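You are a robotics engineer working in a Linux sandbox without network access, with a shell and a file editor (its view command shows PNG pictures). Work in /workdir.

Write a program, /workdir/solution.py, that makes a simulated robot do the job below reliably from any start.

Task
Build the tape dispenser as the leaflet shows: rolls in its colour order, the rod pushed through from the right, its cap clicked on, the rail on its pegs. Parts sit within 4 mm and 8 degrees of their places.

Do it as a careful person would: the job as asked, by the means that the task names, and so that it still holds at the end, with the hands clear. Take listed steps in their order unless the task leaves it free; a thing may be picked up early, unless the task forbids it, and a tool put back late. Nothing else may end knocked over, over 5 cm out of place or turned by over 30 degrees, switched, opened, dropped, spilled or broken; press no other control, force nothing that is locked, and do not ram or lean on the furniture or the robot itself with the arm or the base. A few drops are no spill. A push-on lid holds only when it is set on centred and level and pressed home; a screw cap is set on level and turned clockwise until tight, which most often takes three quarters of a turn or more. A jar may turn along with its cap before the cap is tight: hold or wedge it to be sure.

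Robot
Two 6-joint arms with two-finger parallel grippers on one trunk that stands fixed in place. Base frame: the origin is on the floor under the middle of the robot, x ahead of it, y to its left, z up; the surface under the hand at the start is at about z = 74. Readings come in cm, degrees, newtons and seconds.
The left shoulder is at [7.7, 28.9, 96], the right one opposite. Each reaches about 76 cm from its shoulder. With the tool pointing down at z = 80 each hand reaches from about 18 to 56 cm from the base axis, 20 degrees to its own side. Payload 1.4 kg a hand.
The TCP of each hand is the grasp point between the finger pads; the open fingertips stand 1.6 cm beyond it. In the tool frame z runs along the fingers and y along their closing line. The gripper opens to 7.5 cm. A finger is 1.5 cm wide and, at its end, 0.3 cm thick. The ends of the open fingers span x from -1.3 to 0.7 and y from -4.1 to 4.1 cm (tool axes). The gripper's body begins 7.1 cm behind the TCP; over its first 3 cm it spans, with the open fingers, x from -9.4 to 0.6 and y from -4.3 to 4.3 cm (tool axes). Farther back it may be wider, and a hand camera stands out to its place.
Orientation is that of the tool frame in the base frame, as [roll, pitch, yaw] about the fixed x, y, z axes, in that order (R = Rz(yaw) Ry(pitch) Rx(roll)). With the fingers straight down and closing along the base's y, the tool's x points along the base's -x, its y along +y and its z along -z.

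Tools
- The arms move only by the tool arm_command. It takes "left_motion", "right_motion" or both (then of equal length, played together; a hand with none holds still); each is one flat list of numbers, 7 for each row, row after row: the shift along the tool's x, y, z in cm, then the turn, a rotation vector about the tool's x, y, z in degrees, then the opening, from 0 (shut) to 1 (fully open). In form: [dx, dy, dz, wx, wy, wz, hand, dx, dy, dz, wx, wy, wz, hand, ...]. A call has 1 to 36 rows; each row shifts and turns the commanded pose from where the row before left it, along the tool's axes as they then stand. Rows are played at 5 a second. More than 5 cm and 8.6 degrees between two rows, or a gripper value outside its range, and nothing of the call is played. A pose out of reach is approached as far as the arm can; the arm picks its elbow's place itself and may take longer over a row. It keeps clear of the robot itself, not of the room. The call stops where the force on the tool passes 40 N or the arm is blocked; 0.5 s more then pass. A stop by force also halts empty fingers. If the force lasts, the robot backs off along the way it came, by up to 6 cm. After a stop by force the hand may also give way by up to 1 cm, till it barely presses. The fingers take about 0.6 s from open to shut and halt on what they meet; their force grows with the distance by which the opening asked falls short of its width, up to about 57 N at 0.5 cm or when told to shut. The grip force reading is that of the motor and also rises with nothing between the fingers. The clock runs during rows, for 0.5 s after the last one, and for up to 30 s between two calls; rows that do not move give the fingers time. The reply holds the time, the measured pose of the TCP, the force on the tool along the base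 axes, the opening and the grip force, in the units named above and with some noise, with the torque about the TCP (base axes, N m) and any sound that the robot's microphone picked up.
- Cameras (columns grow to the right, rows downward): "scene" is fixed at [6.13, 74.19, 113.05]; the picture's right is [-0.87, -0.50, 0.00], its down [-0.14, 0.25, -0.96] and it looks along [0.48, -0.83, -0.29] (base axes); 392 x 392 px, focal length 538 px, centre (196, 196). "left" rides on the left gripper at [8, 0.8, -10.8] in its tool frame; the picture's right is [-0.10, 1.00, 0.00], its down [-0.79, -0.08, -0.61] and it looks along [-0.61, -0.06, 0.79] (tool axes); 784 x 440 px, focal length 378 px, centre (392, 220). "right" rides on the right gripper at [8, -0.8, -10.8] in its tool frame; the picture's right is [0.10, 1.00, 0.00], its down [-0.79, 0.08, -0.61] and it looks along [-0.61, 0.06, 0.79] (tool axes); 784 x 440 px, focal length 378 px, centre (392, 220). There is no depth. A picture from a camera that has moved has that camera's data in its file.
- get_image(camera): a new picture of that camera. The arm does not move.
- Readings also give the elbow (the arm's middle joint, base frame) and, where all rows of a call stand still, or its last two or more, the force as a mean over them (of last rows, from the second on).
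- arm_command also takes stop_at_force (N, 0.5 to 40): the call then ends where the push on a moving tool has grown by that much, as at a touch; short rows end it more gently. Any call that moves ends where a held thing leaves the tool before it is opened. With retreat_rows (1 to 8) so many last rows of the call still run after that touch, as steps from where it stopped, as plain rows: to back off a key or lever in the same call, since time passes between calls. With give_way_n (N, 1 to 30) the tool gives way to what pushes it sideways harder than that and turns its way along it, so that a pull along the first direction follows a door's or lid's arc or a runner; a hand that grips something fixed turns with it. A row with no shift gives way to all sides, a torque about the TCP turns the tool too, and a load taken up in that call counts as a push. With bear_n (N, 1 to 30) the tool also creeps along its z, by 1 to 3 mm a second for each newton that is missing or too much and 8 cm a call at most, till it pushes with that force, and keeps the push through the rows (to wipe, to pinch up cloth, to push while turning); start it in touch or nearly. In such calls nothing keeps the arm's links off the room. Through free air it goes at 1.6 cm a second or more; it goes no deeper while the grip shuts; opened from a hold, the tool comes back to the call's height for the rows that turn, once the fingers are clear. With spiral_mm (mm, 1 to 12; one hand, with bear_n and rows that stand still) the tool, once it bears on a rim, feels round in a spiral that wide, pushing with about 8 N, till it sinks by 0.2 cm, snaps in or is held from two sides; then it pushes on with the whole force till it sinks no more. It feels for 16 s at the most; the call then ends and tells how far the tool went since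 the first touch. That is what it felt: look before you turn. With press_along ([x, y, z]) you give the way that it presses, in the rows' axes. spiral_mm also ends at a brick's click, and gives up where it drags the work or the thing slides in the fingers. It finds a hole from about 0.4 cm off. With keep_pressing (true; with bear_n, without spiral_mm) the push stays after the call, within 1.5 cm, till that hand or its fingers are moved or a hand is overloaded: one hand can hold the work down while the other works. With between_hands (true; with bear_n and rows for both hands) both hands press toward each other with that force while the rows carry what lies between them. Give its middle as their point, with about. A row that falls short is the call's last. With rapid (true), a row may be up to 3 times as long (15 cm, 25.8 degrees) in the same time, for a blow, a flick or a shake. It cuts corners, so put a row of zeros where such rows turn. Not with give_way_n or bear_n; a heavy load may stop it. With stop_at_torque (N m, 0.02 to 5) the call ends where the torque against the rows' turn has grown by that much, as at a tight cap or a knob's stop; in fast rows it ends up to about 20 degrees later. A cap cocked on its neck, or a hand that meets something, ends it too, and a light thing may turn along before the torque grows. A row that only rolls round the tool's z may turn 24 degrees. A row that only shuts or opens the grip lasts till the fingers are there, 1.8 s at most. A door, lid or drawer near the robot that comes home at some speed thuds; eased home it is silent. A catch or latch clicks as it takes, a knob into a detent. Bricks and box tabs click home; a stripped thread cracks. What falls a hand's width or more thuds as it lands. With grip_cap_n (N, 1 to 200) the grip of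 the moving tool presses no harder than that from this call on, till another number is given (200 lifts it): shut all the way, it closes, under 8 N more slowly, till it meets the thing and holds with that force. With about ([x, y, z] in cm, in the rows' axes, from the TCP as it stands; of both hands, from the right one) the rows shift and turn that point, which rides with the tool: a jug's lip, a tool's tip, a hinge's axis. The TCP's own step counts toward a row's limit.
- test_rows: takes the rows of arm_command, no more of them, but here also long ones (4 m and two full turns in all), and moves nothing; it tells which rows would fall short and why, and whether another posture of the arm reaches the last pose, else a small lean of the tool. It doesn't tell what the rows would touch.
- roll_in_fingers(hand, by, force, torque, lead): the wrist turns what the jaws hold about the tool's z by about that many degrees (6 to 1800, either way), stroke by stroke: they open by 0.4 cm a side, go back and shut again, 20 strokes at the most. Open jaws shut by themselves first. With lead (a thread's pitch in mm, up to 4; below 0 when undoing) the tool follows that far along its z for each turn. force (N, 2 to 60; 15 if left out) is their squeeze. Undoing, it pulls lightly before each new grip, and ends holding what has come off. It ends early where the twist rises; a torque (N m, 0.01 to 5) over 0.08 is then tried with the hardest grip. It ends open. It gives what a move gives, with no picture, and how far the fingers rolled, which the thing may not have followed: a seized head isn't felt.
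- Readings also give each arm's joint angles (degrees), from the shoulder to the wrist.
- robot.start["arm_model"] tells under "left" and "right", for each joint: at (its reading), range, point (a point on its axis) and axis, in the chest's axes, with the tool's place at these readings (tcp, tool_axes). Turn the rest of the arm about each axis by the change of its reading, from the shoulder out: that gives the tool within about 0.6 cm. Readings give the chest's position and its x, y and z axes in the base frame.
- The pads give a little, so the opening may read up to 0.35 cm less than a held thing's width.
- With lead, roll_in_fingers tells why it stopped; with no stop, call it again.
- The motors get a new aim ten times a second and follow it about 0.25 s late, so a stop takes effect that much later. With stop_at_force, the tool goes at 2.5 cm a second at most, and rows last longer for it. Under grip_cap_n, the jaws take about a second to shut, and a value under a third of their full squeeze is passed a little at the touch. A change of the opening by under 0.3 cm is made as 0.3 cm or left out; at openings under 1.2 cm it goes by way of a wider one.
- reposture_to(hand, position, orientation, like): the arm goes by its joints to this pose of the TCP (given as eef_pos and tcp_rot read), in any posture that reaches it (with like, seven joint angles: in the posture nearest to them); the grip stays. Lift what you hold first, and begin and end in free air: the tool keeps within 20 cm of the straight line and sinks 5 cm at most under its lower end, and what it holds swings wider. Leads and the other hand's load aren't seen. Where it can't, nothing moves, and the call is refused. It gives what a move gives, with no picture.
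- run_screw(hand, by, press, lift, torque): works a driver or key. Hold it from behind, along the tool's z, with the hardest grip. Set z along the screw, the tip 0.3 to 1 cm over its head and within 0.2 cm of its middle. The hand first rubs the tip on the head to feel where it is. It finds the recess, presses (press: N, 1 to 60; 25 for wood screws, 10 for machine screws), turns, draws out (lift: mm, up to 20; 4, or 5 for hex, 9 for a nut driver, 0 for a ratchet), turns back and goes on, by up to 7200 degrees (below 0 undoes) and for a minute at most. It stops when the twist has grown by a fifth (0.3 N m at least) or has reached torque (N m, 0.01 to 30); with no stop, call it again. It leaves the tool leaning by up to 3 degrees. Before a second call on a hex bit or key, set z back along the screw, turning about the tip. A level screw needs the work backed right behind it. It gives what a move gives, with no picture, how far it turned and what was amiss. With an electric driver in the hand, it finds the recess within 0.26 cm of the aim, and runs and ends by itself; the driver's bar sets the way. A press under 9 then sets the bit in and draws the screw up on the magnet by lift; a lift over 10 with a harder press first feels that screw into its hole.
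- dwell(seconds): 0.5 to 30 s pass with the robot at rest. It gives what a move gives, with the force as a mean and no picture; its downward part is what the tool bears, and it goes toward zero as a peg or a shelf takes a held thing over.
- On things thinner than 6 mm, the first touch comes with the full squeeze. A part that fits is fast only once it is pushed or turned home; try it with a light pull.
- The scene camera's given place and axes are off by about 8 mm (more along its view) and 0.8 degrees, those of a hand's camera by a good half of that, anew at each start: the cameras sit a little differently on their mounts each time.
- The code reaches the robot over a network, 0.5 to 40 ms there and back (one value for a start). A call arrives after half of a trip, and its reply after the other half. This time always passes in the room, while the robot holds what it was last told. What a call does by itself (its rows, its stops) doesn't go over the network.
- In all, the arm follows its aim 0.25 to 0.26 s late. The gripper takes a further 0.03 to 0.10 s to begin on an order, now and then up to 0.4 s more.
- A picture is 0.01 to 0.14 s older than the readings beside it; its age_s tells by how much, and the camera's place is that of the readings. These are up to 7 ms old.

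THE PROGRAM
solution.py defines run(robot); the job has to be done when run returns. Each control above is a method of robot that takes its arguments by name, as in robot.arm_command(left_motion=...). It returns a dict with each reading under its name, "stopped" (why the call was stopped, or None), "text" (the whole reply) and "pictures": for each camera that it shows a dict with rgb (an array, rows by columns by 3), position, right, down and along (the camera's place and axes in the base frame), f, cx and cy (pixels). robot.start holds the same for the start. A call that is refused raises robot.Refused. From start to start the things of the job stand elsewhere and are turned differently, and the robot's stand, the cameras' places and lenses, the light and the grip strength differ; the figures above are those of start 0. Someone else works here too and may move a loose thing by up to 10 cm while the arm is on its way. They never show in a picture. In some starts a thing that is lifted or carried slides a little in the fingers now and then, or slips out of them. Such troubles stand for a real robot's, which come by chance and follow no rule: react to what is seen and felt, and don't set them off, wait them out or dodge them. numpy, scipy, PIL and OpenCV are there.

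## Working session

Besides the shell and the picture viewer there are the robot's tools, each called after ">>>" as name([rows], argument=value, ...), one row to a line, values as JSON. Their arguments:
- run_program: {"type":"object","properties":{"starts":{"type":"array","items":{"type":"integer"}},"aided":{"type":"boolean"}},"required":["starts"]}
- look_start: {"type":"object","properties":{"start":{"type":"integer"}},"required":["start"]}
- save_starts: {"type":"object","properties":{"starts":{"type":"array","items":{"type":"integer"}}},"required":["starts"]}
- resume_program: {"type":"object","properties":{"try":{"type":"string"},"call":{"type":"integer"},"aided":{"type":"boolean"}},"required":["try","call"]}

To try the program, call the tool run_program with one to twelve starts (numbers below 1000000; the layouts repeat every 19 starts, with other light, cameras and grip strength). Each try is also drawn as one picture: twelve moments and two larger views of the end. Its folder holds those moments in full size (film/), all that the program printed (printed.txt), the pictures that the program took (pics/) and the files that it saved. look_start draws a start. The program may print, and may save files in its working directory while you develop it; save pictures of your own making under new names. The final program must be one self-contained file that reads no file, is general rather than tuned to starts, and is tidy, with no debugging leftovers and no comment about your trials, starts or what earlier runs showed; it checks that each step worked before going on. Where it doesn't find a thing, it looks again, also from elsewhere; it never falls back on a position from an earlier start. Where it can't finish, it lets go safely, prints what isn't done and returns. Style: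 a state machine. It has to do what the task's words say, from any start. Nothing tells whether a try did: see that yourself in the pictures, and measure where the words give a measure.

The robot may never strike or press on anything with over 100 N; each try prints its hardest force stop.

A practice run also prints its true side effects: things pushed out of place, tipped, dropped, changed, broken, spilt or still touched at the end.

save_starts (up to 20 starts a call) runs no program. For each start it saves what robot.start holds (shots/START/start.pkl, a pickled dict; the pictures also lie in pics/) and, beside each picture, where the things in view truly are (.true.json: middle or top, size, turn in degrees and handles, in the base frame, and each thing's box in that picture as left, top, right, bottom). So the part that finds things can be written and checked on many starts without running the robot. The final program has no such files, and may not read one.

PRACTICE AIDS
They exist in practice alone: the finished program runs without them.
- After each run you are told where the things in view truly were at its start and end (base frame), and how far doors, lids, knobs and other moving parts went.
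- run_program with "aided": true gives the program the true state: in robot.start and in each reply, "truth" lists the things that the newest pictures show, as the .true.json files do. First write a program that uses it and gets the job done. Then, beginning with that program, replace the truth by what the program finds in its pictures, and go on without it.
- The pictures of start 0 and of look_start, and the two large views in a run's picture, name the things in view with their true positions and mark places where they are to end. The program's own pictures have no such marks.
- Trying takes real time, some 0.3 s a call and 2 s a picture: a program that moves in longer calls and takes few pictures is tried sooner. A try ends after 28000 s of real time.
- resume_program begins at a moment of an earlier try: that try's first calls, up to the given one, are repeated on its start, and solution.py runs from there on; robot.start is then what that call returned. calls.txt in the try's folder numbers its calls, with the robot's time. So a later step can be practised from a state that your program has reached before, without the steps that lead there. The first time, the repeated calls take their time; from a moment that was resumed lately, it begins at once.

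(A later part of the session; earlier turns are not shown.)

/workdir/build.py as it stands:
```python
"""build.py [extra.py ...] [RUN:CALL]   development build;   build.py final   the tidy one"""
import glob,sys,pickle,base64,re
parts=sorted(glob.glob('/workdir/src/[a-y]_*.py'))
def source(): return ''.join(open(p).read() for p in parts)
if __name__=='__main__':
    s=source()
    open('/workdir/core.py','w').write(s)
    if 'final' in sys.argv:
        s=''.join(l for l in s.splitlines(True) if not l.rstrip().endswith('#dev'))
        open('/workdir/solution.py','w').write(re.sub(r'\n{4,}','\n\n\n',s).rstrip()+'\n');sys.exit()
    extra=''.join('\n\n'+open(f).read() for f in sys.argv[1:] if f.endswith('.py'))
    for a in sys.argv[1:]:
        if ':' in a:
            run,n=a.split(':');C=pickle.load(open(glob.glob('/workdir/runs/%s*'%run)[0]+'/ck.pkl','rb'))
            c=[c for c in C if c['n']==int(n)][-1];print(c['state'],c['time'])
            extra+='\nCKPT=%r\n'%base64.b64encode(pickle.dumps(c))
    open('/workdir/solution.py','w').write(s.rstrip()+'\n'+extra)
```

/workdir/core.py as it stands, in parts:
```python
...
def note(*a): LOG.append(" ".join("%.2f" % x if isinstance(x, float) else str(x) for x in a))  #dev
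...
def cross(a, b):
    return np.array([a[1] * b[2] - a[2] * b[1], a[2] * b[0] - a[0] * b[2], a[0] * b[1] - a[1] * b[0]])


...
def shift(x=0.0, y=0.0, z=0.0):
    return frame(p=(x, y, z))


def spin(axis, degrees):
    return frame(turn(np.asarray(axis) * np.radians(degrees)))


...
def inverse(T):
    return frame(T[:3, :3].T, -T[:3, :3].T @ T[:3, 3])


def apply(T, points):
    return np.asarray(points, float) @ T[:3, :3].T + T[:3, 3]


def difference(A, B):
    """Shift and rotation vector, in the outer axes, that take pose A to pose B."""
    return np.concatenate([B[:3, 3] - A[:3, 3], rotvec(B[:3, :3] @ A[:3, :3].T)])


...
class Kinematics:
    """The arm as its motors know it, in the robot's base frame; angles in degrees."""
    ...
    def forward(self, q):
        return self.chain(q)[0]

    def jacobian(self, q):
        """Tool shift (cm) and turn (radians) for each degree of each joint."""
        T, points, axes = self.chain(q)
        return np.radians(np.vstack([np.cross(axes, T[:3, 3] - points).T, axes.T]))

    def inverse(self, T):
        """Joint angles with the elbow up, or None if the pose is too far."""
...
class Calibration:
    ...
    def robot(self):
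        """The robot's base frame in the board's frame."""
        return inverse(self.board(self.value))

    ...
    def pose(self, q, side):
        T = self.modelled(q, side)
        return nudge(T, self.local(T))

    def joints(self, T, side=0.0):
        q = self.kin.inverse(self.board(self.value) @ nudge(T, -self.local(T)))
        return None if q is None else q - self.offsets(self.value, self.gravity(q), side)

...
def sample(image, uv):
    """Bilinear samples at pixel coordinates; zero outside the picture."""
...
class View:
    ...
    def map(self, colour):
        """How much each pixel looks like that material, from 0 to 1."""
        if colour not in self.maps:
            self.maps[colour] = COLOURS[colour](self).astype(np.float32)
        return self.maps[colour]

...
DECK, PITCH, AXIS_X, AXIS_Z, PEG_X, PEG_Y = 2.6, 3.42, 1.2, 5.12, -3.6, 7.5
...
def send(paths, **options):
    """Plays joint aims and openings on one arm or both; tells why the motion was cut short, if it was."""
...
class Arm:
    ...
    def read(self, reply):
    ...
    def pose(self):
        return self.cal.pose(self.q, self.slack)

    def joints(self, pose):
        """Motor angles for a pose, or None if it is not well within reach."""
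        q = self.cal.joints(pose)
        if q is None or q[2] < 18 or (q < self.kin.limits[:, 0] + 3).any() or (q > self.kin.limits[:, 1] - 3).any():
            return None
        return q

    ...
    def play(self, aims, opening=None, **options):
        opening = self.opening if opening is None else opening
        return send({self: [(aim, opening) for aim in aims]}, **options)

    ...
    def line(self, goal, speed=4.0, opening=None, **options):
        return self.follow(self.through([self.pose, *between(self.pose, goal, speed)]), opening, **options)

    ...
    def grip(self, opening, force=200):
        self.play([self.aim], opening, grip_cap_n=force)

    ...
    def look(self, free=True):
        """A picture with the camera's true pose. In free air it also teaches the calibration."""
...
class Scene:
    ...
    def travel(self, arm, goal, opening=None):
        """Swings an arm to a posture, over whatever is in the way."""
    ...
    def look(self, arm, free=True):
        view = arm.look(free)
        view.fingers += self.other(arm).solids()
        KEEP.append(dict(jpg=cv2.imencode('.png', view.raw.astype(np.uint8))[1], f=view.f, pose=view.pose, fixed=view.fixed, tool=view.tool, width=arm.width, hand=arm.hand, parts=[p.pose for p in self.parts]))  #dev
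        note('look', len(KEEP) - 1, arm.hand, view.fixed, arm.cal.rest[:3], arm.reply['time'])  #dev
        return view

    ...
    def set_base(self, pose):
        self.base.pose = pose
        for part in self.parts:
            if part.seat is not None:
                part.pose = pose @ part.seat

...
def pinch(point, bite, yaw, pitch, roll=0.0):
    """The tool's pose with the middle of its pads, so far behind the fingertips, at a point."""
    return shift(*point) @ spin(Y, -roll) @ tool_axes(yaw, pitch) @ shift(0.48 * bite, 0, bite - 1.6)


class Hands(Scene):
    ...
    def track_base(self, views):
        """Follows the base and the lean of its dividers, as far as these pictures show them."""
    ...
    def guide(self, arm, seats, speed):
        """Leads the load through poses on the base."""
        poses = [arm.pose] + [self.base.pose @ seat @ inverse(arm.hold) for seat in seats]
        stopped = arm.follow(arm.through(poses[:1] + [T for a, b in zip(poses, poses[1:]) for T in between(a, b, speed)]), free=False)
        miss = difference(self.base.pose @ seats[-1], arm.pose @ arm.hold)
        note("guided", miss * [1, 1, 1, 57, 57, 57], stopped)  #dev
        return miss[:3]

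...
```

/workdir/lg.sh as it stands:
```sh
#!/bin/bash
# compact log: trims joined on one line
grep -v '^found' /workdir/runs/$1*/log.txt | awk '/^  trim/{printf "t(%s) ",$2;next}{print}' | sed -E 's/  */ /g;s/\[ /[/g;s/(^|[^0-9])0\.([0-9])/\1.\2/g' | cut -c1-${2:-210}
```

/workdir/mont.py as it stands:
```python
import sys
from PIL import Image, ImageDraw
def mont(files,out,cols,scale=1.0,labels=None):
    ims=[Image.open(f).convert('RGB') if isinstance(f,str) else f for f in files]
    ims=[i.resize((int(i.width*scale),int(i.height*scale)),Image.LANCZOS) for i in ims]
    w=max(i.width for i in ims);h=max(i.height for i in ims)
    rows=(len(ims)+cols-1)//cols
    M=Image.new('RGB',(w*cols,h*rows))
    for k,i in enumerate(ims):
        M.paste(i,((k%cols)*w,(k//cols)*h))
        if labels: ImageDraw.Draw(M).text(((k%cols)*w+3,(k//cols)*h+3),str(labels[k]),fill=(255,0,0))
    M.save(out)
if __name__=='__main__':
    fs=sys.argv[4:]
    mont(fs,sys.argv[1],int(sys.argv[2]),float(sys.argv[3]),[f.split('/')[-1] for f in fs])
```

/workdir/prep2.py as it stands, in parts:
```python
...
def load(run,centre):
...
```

View /workdir/v/a.png

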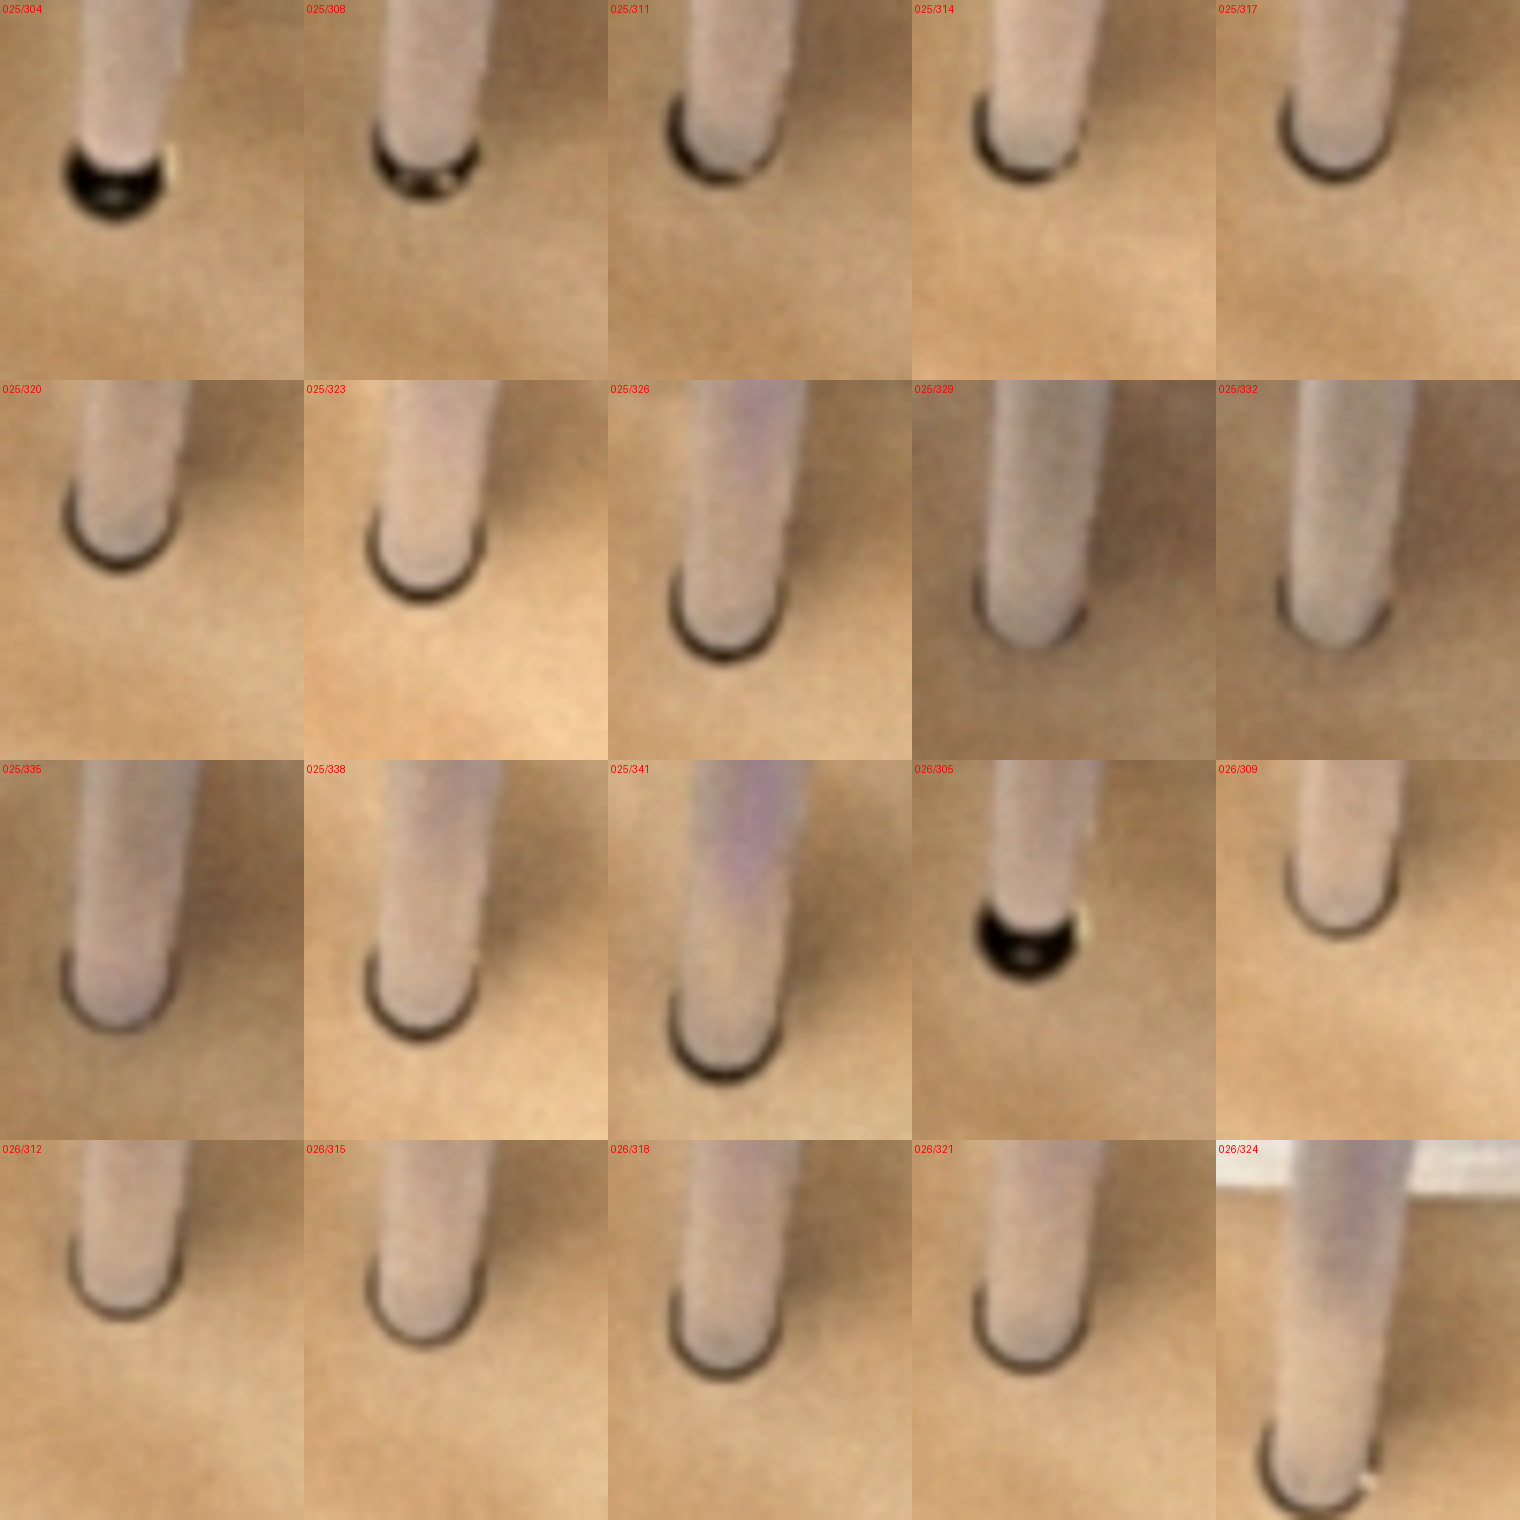

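```bash
cd /workdir && cat > t36.py <<'E'
from dbg import *
import glob
from scipy.optimize import minimize
fs=sorted(glob.glob('runs/025*/pics/*right.png'))[-13:]+sorted(glob.glob('runs/026*/pics/*right.png'))[-9:-3]
for f in fs:
    im=np.asarray(Image.open(f).convert('RGB')).astype(np.float32)[...,0]
    lin=im
    A=np.radians([-10,20,55,90,125,160,190])
    def prof(c,r): return np.array([sample(lin,np.array(c)+r[:,None]*[np.cos(a),np.sin(a)]) for a in A])
    best=min(((prof((u,v),np.array([r])).mean(),u,v,r) for u in np.arange(360,367,.25) for v in np.arange(338,352,.25) for r in (5.5,6,6.5)))
    _,u,v,r=best
    rr=np.arange(-3,3.01,.1);P=prof((u,v),r+rr)
    bg=P[:,:1]*(1-np.linspace(0,1,len(rr)))+P[:,-1:]*np.linspace(0,1,len(rr))
    d=(1-P/bg).clip(0)
    print(f[5:8],f[-14:-10],u,v,r,'gap px',(d.sum(1)*.1),'centre r',r+(d*rr).sum(1)/d.sum(1))
E
python3 t36.py
```

```text
025 /304 363.25 348.0 5.5 gap px [0.83 2.59 2.6  1.64 2.34 3.1  1.96] centre r [4.95 4.78 4.78 5.91 5.03 4.81 4.96]
025 /308 364.0 346.0 5.5 gap px [0.55 1.96 0.67 2.01 1.41 2.12 1.  ] centre r [6.32 5.3  5.07 4.85 4.95 5.34 6.24]
025 /311 363.5 343.0 6.5 gap px [0.27 0.44 0.49 1.35 1.62 1.86 1.43] centre r [7.49 6.81 6.42 6.41 6.5  6.57 6.69]
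025 /314 362.75 344.0 5.5 gap px [0.06 0.51 0.99 1.59 1.32 1.71 1.31] centre r [7.89 6.67 5.71 5.21 5.21 5.29 5.73]
025 /317 364.0 343.0 6.5 gap px [0.39 0.72 1.05 1.36 1.36 1.21 1.07] centre r [7.2  6.52 6.15 6.22 6.21 6.52 6.84]
025 /320 364.0 344.0 6.5 gap px [0.46 0.71 1.08 1.58 1.31 1.18 1.  ] centre r [7.13 6.48 6.14 6.37 6.34 6.63 6.84]
025 /323 363.75 348.0 6.5 gap px [0.81 0.84 1.28 1.62 1.4  0.99 0.77] centre r [7.34 6.62 6.5  6.45 6.43 6.6  6.87]
025 /326 366.75 348.25 6.5 gap px [0.68 0.6  0.81 0.02 0.02 0.   0.  ] centre r [6.28 6.19 7.11 8.4  7.26  nan 4.69]
025 /329 366.75 351.75 6.5 gap px [0.62 0.37 0.93 0.06 0.   0.   0.  ] centre r [6.17 6.07 6.32 8.72  nan  nan  nan]
025 /332 366.75 351.25 6.5 gap px [0.56 0.39 0.82 0.01 0.   0.   0.  ] centre r [6.27 6.28 6.38 9.25  nan  nan  nan]
025 /335 366.75 351.75 5.5 gap px [0.71 0.79 0.96 0.   0.01 0.03 0.  ] centre r [5.2  4.91 5.88  nan 3.56 4.43  nan]
025 /338 366.75 351.25 6.5 gap px [0.62 0.52 0.87 0.   0.01 0.   0.  ] centre r [6.28 6.21 6.44  nan 7.    nan 9.4 ]
025 /341 366.75 351.75 6.5 gap px [0.71 0.84 0.54 0.   0.   0.   0.  ] centre r [6.36 6.41 7.2   nan  nan 6.66  nan]
026 /305 363.25 348.0 5.5 gap px [0.88 2.64 2.79 1.71 2.67 3.13 2.23] centre r [5.06 4.82 4.82 5.89 4.98 4.8  5.04]
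026 /309 364.5 342.25 6.5 gap px [0.78 0.92 0.89 0.81 0.63 0.58 0.56] centre r [6.93 6.6  6.43 6.54 6.49 6.7  6.96]
026 /312 364.5 342.25 6.5 gap px [0.74 0.95 0.8  0.86 0.64 0.68 0.54] centre r [7.07 6.61 6.59 6.67 6.75 6.85 7.01]
026 /315 363.75 346.25 6.5 gap px [0.8  1.01 0.89 0.72 0.66 0.57 0.71] centre r [7.21 6.31 6.35 6.39 6.33 6.61 6.97]
026 /318 363.5 350.25 6.5 gap px [0.53 0.85 0.96 1.01 0.94 0.85 0.73] centre r [6.92 6.56 6.37 6.46 6.64 6.81 6.76]
026 /321 363.5 349.25 6.5 gap px [0.5  1.06 0.9  1.04 0.96 0.84 0.77] centre r [7.47 6.72 6.53 6.63 6.67 6.84 6.82]/workdir/t36.py:15: RuntimeWarning: invalid value encountered in divide
  print(f[5:8],f[-14:-10],u,v,r,'gap px',(d.sum(1)*.1),'centre r',r+(d*rr).sum(1)/d.sum(1))
```

```bash
cd /workdir && cat > t37.py <<'E'
from dbg import *
import glob
L=[];T=[]
for run in('024','025','026'):
    for t in pickle.load(open(glob.glob('runs/%s*'%run)[0]+'/trace.pkl','rb')):
        if t['hand']!='right': continue
        J=t['J']/np.radians(1)
        tau=-(J[:3].T@np.array(t['f'])/100+J[3:].T@np.array(t['t']))
        L.append(t['aims'][-1]-t['q']);T.append(tau)
L=np.array(L);T=np.array(T)
for j in range(6):
    a=np.polyfit(np.radians(L[:,j]),T[:,j],1);r=T[:,j]-np.polyval(a,np.radians(L[:,j]))
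    print(j,a,r.std(),L[:,j].min(),L[:,j].max())
for l,t in list(zip(L,T))[-12:]: print(l,t)
E
python3 t37.py
```

```text
0 [59.81  0.07] 0.20407687151935355 -0.3074061186563799 1.4775183865751877
1 [10.68 -0.03] 0.5047638856806559 -1.477751993055918 0.7084698509010678
2 [92.   -0.06] 0.48853048604713273 -1.1642305743887817 0.784391173030528
3 [20.2  -0.02] 0.6186388777299523 -2.9743822586176094 0.7529067222771246
4 [ 7.84 -0.1 ] 0.17218787175537095 -6.071063398370356 0.6090146983088118
5 [ 4.75 -0.02] 0.10378052116768101 -0.8518881277021109 1.1567693202377427
[-0.02 -1.13 -0.4   0.13  0.05 -0.19] [-0.04 -0.9  -0.83 -0.11 -0.02 -0.05]
[ 0.32 -0.85  0.35 -0.4  -0.37  0.76] [ 0.57  0.24  1.34  0.96 -0.42  0.27]
[ 0.42  0.42 -0.12 -0.06 -0.93  0.5 ] [ 0.37 -0.19 -1.13 -0.79 -0.19 -0.11]
[ 1.02  0.22 -0.69 -1.03 -2.31  1.  ] [ 1.01 -0.31 -1.25 -0.79 -0.47  0.05]
[ 0.86  0.36 -0.63 -0.67 -0.86  1.07] [ 0.96 -0.   -0.88 -0.73 -0.44 -0.01]
[ 0.8   0.32 -0.61 -0.64 -0.96  1.01] [ 0.62 -0.47 -1.15 -0.7  -0.3  -0.06]
[ 0.97  0.4   0.27 -0.83 -1.2   0.95] [ 1.13  0.28  0.32  0.03 -0.59  0.03]
[-0.02  0.36 -0.66  0.4  -2.22 -0.28] [-0.15 -0.71 -1.76 -1.01 -0.08 -0.13]
[-0.1   0.51 -0.73  0.54 -2.13 -0.41] [ 0.16 -0.33 -1.25 -0.77 -0.24 -0.15]
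[ 1.14 -0.27 -0.65 -1.69 -4.74  0.5 ] [ 1.39 -0.58 -1.64 -1.02 -0.77 -0.08]
[ 0.26  0.21 -0.94 -0.18 -4.67 -0.42] [ 0.81 -0.71 -1.83 -1.05 -0.55 -0.18]
[ 0.34  0.23 -0.76 -0.25 -4.   -0.36] [ 0.57 -0.19 -0.31 -0.11 -0.4  -0.05]
```

```bash
cd /workdir && cat > x7.py <<'E'
STIFF=np.array([80,80,80,10,10,10.])
def strained(arm,q,force,point):
    T=arm.cal.pose(q,arm.slack);R=arm.cal.robot[:3,:3].T
    J=arm.kin.jacobian(q)/np.radians(1)
    F=R@force;M=R@cross(point-T[:3,3],force)
    return np.degrees((J[:3].T@F+J[3:].T@M)/100/STIFF)
def tru(J,tag):
    R=J.right.robot
    t=R.get_image(camera='left')['truth']+R.get_image(camera='right')['truth']
    get=lambda n:sorted({tuple(x['centre']):x for x in t if x['name']==n}.values(),key=lambda x:x['centre'][1])
    f=lambda x:'%s,%s/%s'%(x['centre'][1],round(x['centre'][2]-80,1),x.get('tilt'))
    r=get('dispenser rod')[0]
    note(tag,'tip',round(r['centre'][1]+10.7,1),r['centre'][0],r['centre'][2],r['tilt'],'div',*map(f,get('divider')[:3]),'base',get('dispenser base')[0]['centre'][:2],'F',J.right.reply['right_wrist_force'],J.right.aim-J.right.q)
    return r['centre'][1]+10.7-get('divider')[0]['centre'][1]
def experiment(J,state):
    arm=J.right;L=J.left;seat=shift(AXIS_X,-0.1,AXIS_Z)
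    T=J.base.pose@pinch((-2.8,5,DECK),0,0,0)
    J.travel(L,L.joints(shift(z=8)@T),0);J.look(L);L.line(shift(z=1)@T);L.line(shift(z=-0.2)@T,free=False)
    a=L.aim;L.play([a+s*strained(L,L.q,-15*Z,T[:3,3]) for s in np.linspace(0,1,6)])
    note('left',L.reply['left_wrist_force'],difference(T,L.pose))
    at=lambda y,z=0,tilt=0:shift(0,y-8.55-10.6,z)@seat@shift(y=10.7)@spin(X,-tilt)@shift(y=-10.7)
    J.guide(arm,[at(1.5,0.1)],3);tru(J,'first')
    for tilt in (3,6,9,0):
        J.guide(arm,[at(1.5,0.1,tilt)],3);rel=tru(J,'tilt %d'%tilt)
        if rel>1: break
    q=arm.q;last=arm.aim
    for F in (4,7,10,13,16,20):
        q=arm.cal.joints(J.base.pose@at(rel+0.6,0.05)@inverse(arm.hold),arm.slack)
        goal=q+arm.lag.at(0)+strained(arm,q,F*Y,apply(J.base.pose@seat,(0,0,0)))
        a=arm.aim;arm.play([a+s*(goal-a) for s in np.linspace(0,1,8)])
        rel=tru(J,'F %d'%F)
        if rel>2.5: break
E
python3 build.py xdev.py x7.py 025:259
```

```text
push_rod 510.8
```

>>> resume_program(try="025_start11", call=259, aided=true)

```text
start 11: the program ran to its end; ended at 542 s after 38 calls; force stops 1, the hardest at 40 N; side effects: tape rod is still touched; tape divider is still touched; picture: runs/027_start11/film.png
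truly, at the start (base frame, cm): dispenser base middle [38.6, 6.0, 76.8], turned -90.0 degrees; divider middle [41.3, 43.0, 78.5], turned -90.0 degrees; divider middle [41.3, 39.0, 78.5], turned -90.0 degrees; divider middle [41.3, 35.0, 78.5], turned -90.0 degrees; divider middle [41.3, 31.0, 78.5], turned -90.0 degrees; divider middle [41.3, 27.0, 78.5], turned -90.0 degrees; divider middle [41.3, 23.0, 78.5], turned -90.0 degrees; washi tape middle [27.7, -22.7, 77.2], turned -180.0 degrees; washi tape middle [27.7, -33.9, 77.2], turned -180.0 degrees; washi tape middle [27.8, -11.5, 77.2], turned -180.0 degrees; washi tape middle [27.7, -28.3, 77.2], turned -180.0 degrees; washi tape middle [27.8, -17.1, 77.2], turned -180.0 degrees; dispenser rod middle [45.7, -22.2, 76.2], turned -91.0 degrees; front rail middle [23.0, 17.5, 76.3], turned -81.0 degrees; end cap middle [28.3, 27.0, 76.2], turned -90.0 degrees; blue project board middle [33.3, 4.5, 75.1], turned -90.0 degrees
truly, at the end (base frame, cm): dispenser base middle [32.3, 5.1, 76.8], turned -90.0 degrees; divider middle [33.5, 13.9, 80.0], turned 90.0 degrees; divider middle [33.5, 10.4, 80.0], turned 90.0 degrees; divider middle [33.5, 6.6, 80.0], turned 90.0 degrees; divider middle [33.4, 3.4, 80.0], turned -91.0 degrees; divider middle [33.4, 0.3, 80.0], turned -90.0 degrees; divider middle [33.3, -2.9, 80.3], turned -90.0 degrees; washi tape middle [33.6, 12.1, 79.8], turned 180.0 degrees; washi tape middle [33.5, 8.3, 79.8], turned 0.0 degrees; washi tape middle [33.5, 4.9, 79.8], turned -172.0 degrees; washi tape middle [33.5, 1.9, 79.9], turned -170.0 degrees; washi tape middle [33.4, -1.3, 80.0], turned -142.0 degrees; dispenser rod middle [33.7, -10.3, 80.4], turned 175.0 degrees; front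 rail middle [23.0, 17.5, 76.3], turned -81.0 degrees; end cap middle [28.3, 27.0, 76.2], turned -90.0 degrees; blue project board middle [33.3, 4.5, 75.1], turned -90.0 degrees
```

```bash
cd /workdir; ./lg.sh 027 260
```

```text
look 0 left True [-0. .04 -.1 ] 514.40
STOP stopped in row 7 (left hand): the force on the tool passed its limit at 40 N (the readings are from after the stop); the commanded pose is now the measured one time: 519.0
left_eef_pos: [28.66, 7.25, 83.43]
left_tcp_rot: [-178.5, -1.2, -179.2]
left_wrist_force: [-.2, .2, 3.1]
left_ft_torque: [.04, .07, .01]
left_gripper_width: .0
left_grip_force: .1
l
left [.2, -1.5, 5.0] [-.35 -.57 2.12 -.03 .02 -0. ]
guided [-.12 -.46 -.15 -.16 .4 -.02] None
first tip -4.70 33.60 79.90 90 div -5.0,.0/9 -1.8,.0/4 1.3,.0/0 base [32.6, 3.0] F [-2.0, -3.7, .8] [.89 .07 -.71 -.7 -.84 1.24]
guided [-.15 -.46 -.16 -.36 .54 -.15] None
tilt 3 tip -4.70 33.60 80.50 93 div -5.0,.0/9 -1.8,.0/4 1.3,.0/0 base [32.6, 3.0] F [-.6, -2.8, -2.1] [.76 -1.23 -.74 .17 -.24 .97]
guided [-.12 -.45 -.17 -.25 .55 .21] None
tilt 6 tip -4.60 33.70 81.00 96 div -5.0,.0/8 -1.8,.0/4 1.3,.0/0 base [32.6, 3.0] F [-.4, -1.2, -2.0] [.83 -1.47 -.53 .11 -.05 1.4 ]
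guided [-.12 -.41 -.19 -.27 .58 .06] None
tilt 9 tip -4.50 33.70 81.60 99 div -5.0,.0/9 -1.8,.0/4 1.3,.0/0 base [32.6, 3.0] F [.2, -2.3, -2.2] [.73 -1.43 -.63 .22 -.06 1.13]
guided [-.17 -.41 -.31 -.51 .57 .04] None
tilt 0 tip -4.70 33.60 79.90 90 div -5.0,.0/8 -1.8,.0/4 1.3,.0/0 base [32.6, 3.0] F [.5, -1.1, 1.6] [.26 -.15 .35 -.66 -1.12 -.04]
F 4 tip -4.70 33.60 79.80 89 div -5.0,.0/9 -1.8,.0/4 1.3,.0/0 base [32.6, 3.0] F [-3.0, -1.1, -.3] [.26 -1.07 -.24 -.33 -4.15 -.44]
F 7 tip -4.60 33.70 79.90 89 div -5.0,.1/9 -1.8,.0/5 1.3,.0/1 base [32.6, 3.0] F [.7, -4.8, -.8] [1.12 -1.06 -.4 -.66 -6.64 .1 ]
F 10 tip -3.40 33.60 80.00 90 div -3.7,.1/9 -.6,.0/5 2.6,.0/1 base [32.4, 4.3] F [-.7, -5.2, -1.6] [1.4 -1.19 -.37 -1.09 -6.67 .34]
F 13 tip -2.80 33.50 80.00 90 div -3.2,.1/10 .0,.0/5 3.1,.0/1 base [32.3, 4.8] F [1.1, -6.9, -1.6] [1.65 -1.08 -.58 -1.14 -8.34 .12]
F 16 tip -1.90 33.60 80.20 90 div -3.0,.2/10 .1,.0/5 3.3,.0/1 base [32.3, 5.0] F [-.5, -7.2, -2.1] [2.11 -1.18 -.55 -1.26 -9.29 .34]
F 20 tip .40 33.70 80.40 91 div -2.9,.3/10 .3,.0/6 3.4,.0/1 base [32.3, 5.1] F [.7, -7.9, -1.4] [2.14 -1.28 -.77 -1.34 -9.7 .74]
== end call 297 t 541.90
```

```bash
cd /workdir && cat > t38.py <<'E'
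from dbg import *
import glob,sys
class R: start=pickle.load(open('/workdir/shots/11/start.pkl','rb'))
K={h:Kinematics(R.start,h) for h in('left','right')}
T=pickle.load(open(glob.glob('runs/027*')[0]+'/trace.pkl','rb'))
for t in T[:5]:
    k=K[t['hand']];print(t['hand'],len(t['aims']),k.forward(t['aims'][-1])[:3,3],k.forward(t['q'])[:3,3],t['aims'][-1]-t['q'],t['f'],t['t'])
t=T[3]
print(t['aims']);print(t['text'][:900])
for t in T[-7:]:
    k=K[t['hand']];print(t['hand'],len(t['aims']),k.forward(t['aims'][-1])[:3,3],k.forward(t['q'])[:3,3],t['aims'][-1]-t['q'],t['f'],t['t'])
E
python3 t38.py; cat runs/027*/calls.txt | tail -40 | cut -c1-150 | head -8; python3 - <<'E'
from mont import *
import glob
fs=sorted(glob.glob('/workdir/runs/027*/pics/*left.png'))
mont([fs[-12],fs[-11],fs[-1],sorted(glob.glob('/workdir/runs/027*/pics/*right.png'))[-1]],'/workdir/v/a.png',2,0.8)
E
```

```text
left 14 [30.22  7.33 87.07] [29.94  7.46 87.24] [ 0.05  0.93 -0.93  0.22  0.33 -0.08] [-0.1, 1.5, -0.1] [0.01, 0.0, 0.0]
left 10 [29.65  7.42 79.5 ] [29.62  6.81 83.41] [-0.08  5.1   2.5  -6.2   1.42 -0.61] [-0.3, 2.2, 20.0] [0.14, -0.23, 0.06]
left 7 [28.91  8.62 75.73] [28.66  7.25 83.43] [ -0.39  10.01   5.09 -13.55   3.47  -0.  ] [-0.2, 0.2, 3.1] [0.04, 0.07, 0.01]
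left 6 [28.03  8.7  78.67] [29.36  6.97 81.12] [-0.28  3.94  1.33  0.19  1.01 -0.89] [0.2, -1.5, 5.0] [0.16, 0.01, -0.04]
right 7 [ 34.36 -25.02  80.98] [ 33.78 -25.8   80.78] [ 0.89  0.07 -0.71 -0.7  -0.84  1.24] [-2.0, -3.7, 0.8] [0.2, -0.02, 0.12]
[[ 38.92  29.   108.56  43.52  88.07  39.2 ]
 [ 38.92  29.65 108.97  43.06  88.5   39.19]
 [ 38.92  30.31 109.38  42.59  88.92  39.17]
 [ 38.92  30.97 109.8   42.13  89.34  39.15]
 [ 38.92  31.62 110.21  41.66  89.76  39.14]
 [ 38.92  32.28 110.62  41.2   90.18  39.12]]
time: 520.8
left_eef_pos: [29.36, 6.97, 81.12]
left_tcp_rot: [-178.5, 0.5, -179.2]
left_wrist_force: [0.2, -1.5, 5.0]
left_ft_torque: [0.16, 0.01, -0.04]
left_gripper_width: 0.0
left_grip_force: 0.0
left_joint angles: [39.2, 28.3, 0.0, 109.3, 41.1, 89.2, 40.0]
left_elbow: [17.31, 20.8, 119.19]
right_eef_pos: [33.73, -28.33, 80.92]
right_tcp_rot: [176.4, 17.8, -86.8]
right_wrist_force: [0.2, 0.4, -0.4]
right_ft_torque: [-0.03, -0.02, -0.02]
right_gripper_width: 2.24
right_grip_force: 50.0
right_joint angles: [1.7, 17.0, 0.0, 125.6, 41.7, 72.3, -92.8]
right_elbow: [15.7, -29.69, 121.2]
left joints allow a turn about the tool's z of: [170.0, -80.0]
chest position: [-0.01, -0.01, 96.01]
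chest axes: [[1.0, 0.0, 0.0], [0.0, 1.0, 0.0001], [0.0, -0.0001, 1.0]]
stops so far: 1, the hardest at 40 N
right 7 [ 33.76 -25.36  80.64] [ 33.74 -25.83  80.68] [ 0.26 -0.15  0.35 -0.66 -1.12 -0.04] [0.5, -1.1, 1.6] [-0.01, 0.09, -0.08]
right 8 [ 34.21 -24.27  81.25] [ 33.76 -25.7   80.57] [ 0.26 -1.07 -0.24 -0.33 -4.15 -0.44] [-3.0, -1.1, -0.3] [-0.26, -0.08, -0.03]
right 8 [ 34.31 -23.01  81.45] [ 33.83 -25.62  80.58] [ 1.12 -1.06 -0.4  -0.66 -6.64  0.1 ] [0.7, -4.8, -0.8] [-0.28, -0.03, -0.04]
right 8 [ 34.4  -21.67  81.7 ] [ 33.83 -24.44  80.67] [ 1.4  -1.19 -0.37 -1.09 -6.67  0.34] [-0.7, -5.2, -1.6] [-0.32, 0.03, -0.07]
right 8 [ 34.45 -20.43  82.01] [ 33.87 -23.82  80.76] [ 1.65 -1.08 -0.58 -1.14 -8.34  0.12] [1.1, -6.9, -1.6] [-0.25, 0.04, -0.11]
right 8 [ 34.49 -19.11  82.37] [ 34.06 -22.98  80.88] [ 2.11 -1.18 -0.55 -1.26 -9.29  0.34] [-0.5, -7.2, -2.1] [-0.4, -0.04, -0.06]
right 8 [ 34.68 -16.77  83.01] [ 34.33 -20.77  81.13] [ 2.14 -1.28 -0.77 -1.34 -9.7   0.74] [0.7, -7.9, -1.4] [-0.46, -0.04, -0.06]
258 510.8 s get_image
259 511.0 s get_image
260 514.4 s arm_command
261 514.4 s get_image
262 517.1 s arm_command
263 519.0 s arm_command
264 520.8 s arm_command
265 522.7 s arm_command
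```

View /workdir/v/a.png

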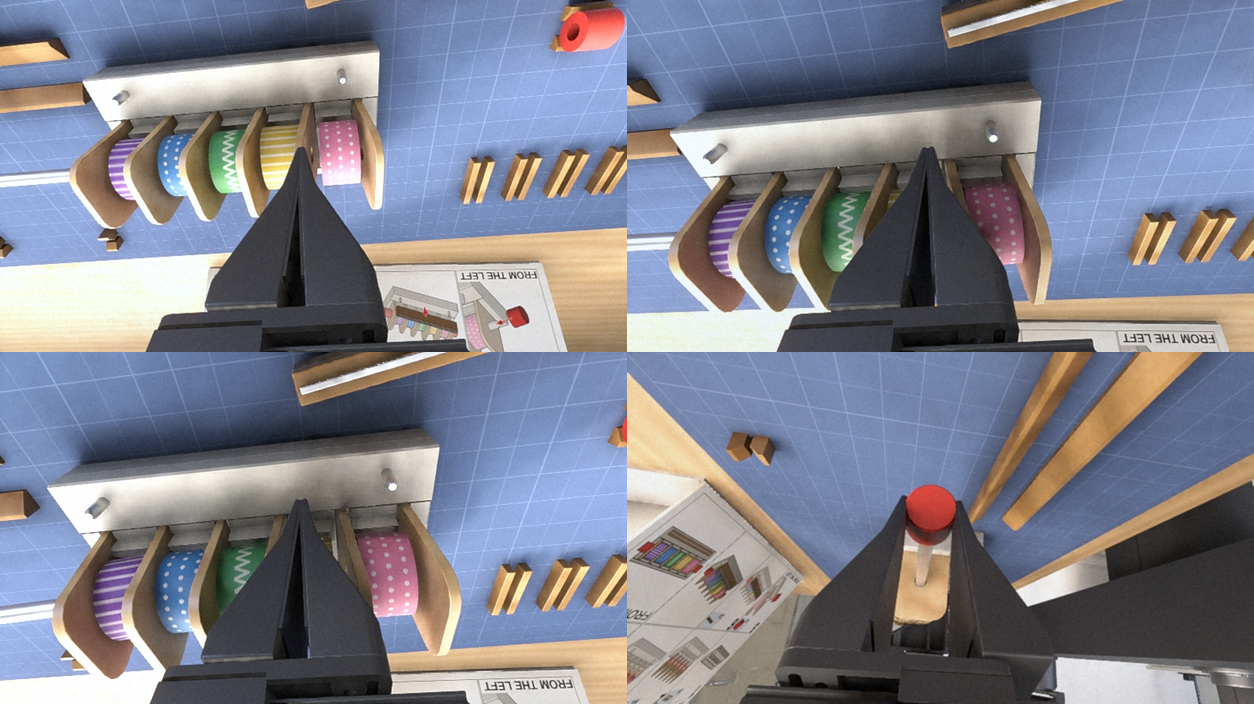

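```bash
cd /workdir && python3 - <<'E'
s=open('x7.py').read()
s=s[:s.index('def experiment')]+'''def experiment(J,state):
    arm=J.right;L=J.left;seat=shift(AXIS_X,-0.1,AXIS_Z)
    a=arm.aim;arm.grip(0,6);goal=arm.q+arm.lag.at(0);arm.play([a+s*(goal-a) for s in np.linspace(0,1,8)])
    L.play([L.q+L.lag.at(0)]);L.line(shift(z=7)@L.pose)
    J.base.pose=shift(-0.3,2.1)@J.base.pose;J.set_base(J.base.pose);J.track_base([J.look(L)])
    rel=tru(J,'relaxed')
    at=lambda y,z=0:shift(0,y-8.55-10.6,z)@seat
    y0=(inverse(J.base.pose)@arm.pose@arm.hold)[1,3]+10.6+8.55+0.1
    for d in (0,-0.4,-0.8,-1.2,-1.6,-2.2,-1.6,-1.0,-0.4,0.2,0.8,1.4):
        J.guide(arm,[at(y0+d,0.05)],3);tru(J,d)
'''
open('x7.py','w').write(s)
E
grep '==' runs/027*/log.txt; python3 build.py xdev.py x7.py 027:297
```

```text
== end call 297 t 541.90
end 541.9
```

>>> resume_program(try="027_start11", call=297, aided=true)

```text
start 11: the program ran to its end; ended at 562 s after 43 calls; force stops 1, the hardest at 40 N; side effects: tape rod is still touched; picture: runs/028_start11/film.png
truly, at the start (base frame, cm): dispenser base middle [38.6, 6.0, 76.8], turned -90.0 degrees; divider middle [41.3, 43.0, 78.5], turned -90.0 degrees; divider middle [41.3, 39.0, 78.5], turned -90.0 degrees; divider middle [41.3, 35.0, 78.5], turned -90.0 degrees; divider middle [41.3, 31.0, 78.5], turned -90.0 degrees; divider middle [41.3, 27.0, 78.5], turned -90.0 degrees; divider middle [41.3, 23.0, 78.5], turned -90.0 degrees; washi tape middle [27.7, -22.7, 77.2], turned -180.0 degrees; washi tape middle [27.7, -33.9, 77.2], turned -180.0 degrees; washi tape middle [27.8, -11.5, 77.2], turned -180.0 degrees; washi tape middle [27.7, -28.3, 77.2], turned -180.0 degrees; washi tape middle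 [27.8, -17.1, 77.2], turned -180.0 degrees; dispenser rod middle [45.7, -22.2, 76.2], turned -91.0 degrees; front rail middle [23.0, 17.5, 76.3], turned -81.0 degrees; end cap middle [28.3, 27.0, 76.2], turned -90.0 degrees; blue project board middle [33.3, 4.5, 75.1], turned -90.0 degrees
truly, at the end (base frame, cm): dispenser base middle [32.3, 5.1, 76.8], turned -90.0 degrees; divider middle [33.5, 13.9, 80.0], turned 90.0 degrees; divider middle [33.5, 10.4, 80.0], turned 90.0 degrees; divider middle [33.5, 6.6, 80.0], turned 90.0 degrees; divider middle [33.4, 3.4, 80.0], turned -91.0 degrees; divider middle [33.4, 0.2, 80.0], turned -90.0 degrees; divider middle [33.5, -2.9, 80.0], turned -90.0 degrees; washi tape middle [33.6, 12.1, 79.8], turned 180.0 degrees; washi tape middle [33.5, 8.3, 79.8], turned 0.0 degrees; washi tape middle [33.5, 5.0, 79.8], turned 180.0 degrees; washi tape middle [33.5, 1.9, 79.8], turned -180.0 degrees; washi tape middle [33.5, -1.3, 79.9], turned -157.0 degrees; dispenser rod middle [33.3, -10.4, 79.9], turned -179.0 degrees; front rail middle [23.0, 17.5, 76.3], turned -81.0 degrees; end cap middle [28.3, 27.0, 76.2], turned -90.0 degrees; blue project board middle [33.3, 4.5, 75.1], turned -90.0 degrees
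```

```bash
cd /workdir && ./lg.sh 028 260 | grep -v guided
```

```text
look 0 left True [.02 .01 -.1 ] 548.10
track [.09 -.02 .01] .99 139 -5.1/1.00 -7.1/.72 -4.4/.78 -4.0/.96 -.5/.86 4.2/1.00
relaxed tip .40 33.70 80.40 91 div -2.9,.3/9 .3,.0/5 3.4,.0/1 base [32.3, 5.1] F [.1, 1.1, .0] [.19 -.39 -.09 .08 -.76 .15]
0 tip .20 33.40 79.90 90 div -3.1,.0/5 .3,.0/5 3.4,.0/1 base [32.3, 5.1] F [-2.8, -1.6, -.3] [.72 .22 -1. .45 1.33 1.6 ]
-.40 tip .10 33.40 80.00 90 div -3.2,.0/5 .2,.0/5 3.4,.0/1 base [32.3, 5.1] F [-.2, .3, -2.9] [.33 -1.32 -.68 .43 1.17 .83]
-.80 tip -.40 33.40 79.90 90 div -3.7,.0/5 .2,.0/5 3.4,.0/1 base [32.3, 5.1] F [2.0, 2.7, -.4] [0. -1.33 .47 .52 1.09 .43]
-1.20 tip -.50 33.40 79.90 90 div -3.8,.0/8 .2,.0/5 3.4,.0/1 base [32.3, 5.1] F [2.7, 2.4, -1.0] [-.34 -1.43 .34 .35 1.35 .63]
-1.60 tip -.60 33.40 79.90 90 div -3.9,.0/9 .2,.0/5 3.4,.0/1 base [32.3, 5.1] F [.5, 2.4, -.8] [-.39 -1.59 .52 1. 1.84 .18]
-2.20 tip -.80 33.50 80.00 90 div -4.0,.0/12 .2,.0/5 3.4,.0/1 base [32.3, 5.1] F [.2, 3.9, -.8] [-.67 -1.43 .49 1.19 2.62 .13]
-1.60 tip -.70 33.40 80.00 90 div -3.9,.1/10 .2,.0/5 3.4,.0/1 base [32.3, 5.1] F [2.8, .3, -.6] [.39 -1.19 .05 .81 2.58 1.12]
-1.00 tip -.50 33.40 80.00 91 div -3.8,.0/6 .2,.0/5 3.4,.0/1 base [32.3, 5.1] F [.4, -1.1, -2.4] [.4 -.97 -.64 -.54 1.29 1.09]
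-.40 tip -.30 33.40 80.00 90 div -3.5,.0/2 .2,.0/5 3.4,.0/1 base [32.3, 5.1] F [-2.8, -2.0, 1.1] [.46 .32 -.83 -.44 .54 1.22]
.20 tip .00 33.40 79.90 90 div -3.2,.0/4 .2,.0/5 3.4,.0/1 base [32.3, 5.1] F [-2.2, -2.7, 1.2] [.66 .18 -1.07 -.54 .14 1.04]
.80 tip .20 33.30 79.80 89 div -3.0,.0/8 .2,.0/5 3.4,.0/1 base [32.3, 5.1] F [-3.8, -4.9, .2] [.79 -0. -1.13 -.72 -.59 1.03]
1.40 tip .30 33.30 79.90 90 div -2.9,.0/9 .2,.0/5 3.4,.0/1 base [32.3, 5.1] F [-.5, -4.9, -1.3] [1.15 -.82 -1. -1.65 -2.15 1.28]
== end call 340 t 562.20
```

```bash
cd /workdir && python3 - <<'E'
s=open('x7.py').read().replace("get('divider')[:3]","get('divider')")
s=s[:s.index('def experiment')]+'''def experiment(J,state):
    arm=J.right;L=J.left;seat=shift(AXIS_X,-0.1,AXIS_Z)
    T=J.base.pose@pinch((1.2,10.7,1.3),0,-90,40)
    J.travel(L,L.joints(shift(0,1,10)@T),0);J.look(L);L.line(shift(0,1,0)@T);L.line(T,free=False)
    at=lambda y,z=0:J.base.pose@shift(0,y-8.55-10.6,z)@seat@inverse(arm.hold)
    J.guide(arm,[shift(0,0.9-8.55-10.6,0.05)@seat],3);tru(J,'first')
    ex={arm:np.zeros(6),L:np.zeros(6)};y=0.9
    for k in range(48):
        now=(inverse(J.base.pose)@arm.pose@arm.hold)[1,3]+10.6+8.55+0.1
        y=min(now+0.8,17.3)
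        paths={}
        for a,G,sg,pt in((arm,at(y,0.05),1,apply(J.base.pose@seat,(0,0,0))),(L,T,-1,apply(T,(0,0,1.6)))):
            q=a.cal.joints(G,a.slack);u=strained(a,q,sg*Y,pt)
            e=ex[a];F=(e*STIFF)@u/((u*STIFF)@u)
            here=a.cal.joints(at(now,0.05),a.slack) if a is arm else q
            ex[a]=u*F+0.8*(e-u*F)+0.6*(here-a.q)
            if a is arm: ex[a]+=u*1.5*(last+0.6-now if k else 0)
            goal=q+a.lag.at(0)+ex[a]
            paths[a]=[(a.aim+s*(goal-a.aim),a.opening) for s in (0.33,0.67,1)]
            if k%3==2: note('  ',a.hand,F,ex[a],difference(G,a.pose)*[1,1,1,57,57,57])
        last=now
        if send(paths): break
        if k%3==2: tru(J,k)
        if now>17: break
    tru(J,'end')
'''
open('x7.py','w').write(s)
E
python3 build.py xdev.py x7.py 025:259
```

```text
push_rod 510.8
```

>>> resume_program(try="025_start11", call=259, aided=true)

```text
start 11: the program ran to its end; ended at 566 s after 71 calls; force stops 0; side effects: tape base is still touched; tape rod is still touched; picture: runs/029_start11/film.png
truly, at the start (base frame, cm): dispenser base middle [38.6, 6.0, 76.8], turned -90.0 degrees; divider middle [41.3, 43.0, 78.5], turned -90.0 degrees; divider middle [41.3, 39.0, 78.5], turned -90.0 degrees; divider middle [41.3, 35.0, 78.5], turned -90.0 degrees; divider middle [41.3, 31.0, 78.5], turned -90.0 degrees; divider middle [41.3, 27.0, 78.5], turned -90.0 degrees; divider middle [41.3, 23.0, 78.5], turned -90.0 degrees; washi tape middle [27.7, -22.7, 77.2], turned -180.0 degrees; washi tape middle [27.7, -33.9, 77.2], turned -180.0 degrees; washi tape middle [27.8, -11.5, 77.2], turned -180.0 degrees; washi tape middle [27.7, -28.3, 77.2], turned -180.0 degrees; washi tape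 middle [27.8, -17.1, 77.2], turned -180.0 degrees; dispenser rod middle [45.7, -22.2, 76.2], turned -91.0 degrees; front rail middle [23.0, 17.5, 76.3], turned -81.0 degrees; end cap middle [28.3, 27.0, 76.2], turned -90.0 degrees; blue project board middle [33.3, 4.5, 75.1], turned -90.0 degrees
truly, at the end (base frame, cm): dispenser base middle [32.6, 3.6, 76.8], turned -90.0 degrees; divider middle [33.7, 12.4, 80.0], turned 90.0 degrees; divider middle [33.8, 9.3, 80.5], turned 90.0 degrees; divider middle [33.7, 5.5, 80.3], turned 90.0 degrees; divider middle [33.7, 2.2, 80.2], turned -90.0 degrees; divider middle [33.9, -1.2, 80.1], turned -90.0 degrees; divider middle [33.8, -4.6, 80.1], turned -90.0 degrees; washi tape middle [33.8, 7.1, 79.8], turned 0.0 degrees; dispenser rod middle [33.8, 1.2, 80.2], turned -141.0 degrees; front rail middle [23.0, 17.5, 76.3], turned -81.0 degrees; end cap middle [28.3, 27.0, 76.2], turned -90.0 degrees; blue project board middle [33.3, 4.5, 75.1], turned -90.0 degrees; tape dispenser leaflet middle [64.5, 13.1, 87.3], turned -94.0 degrees
```

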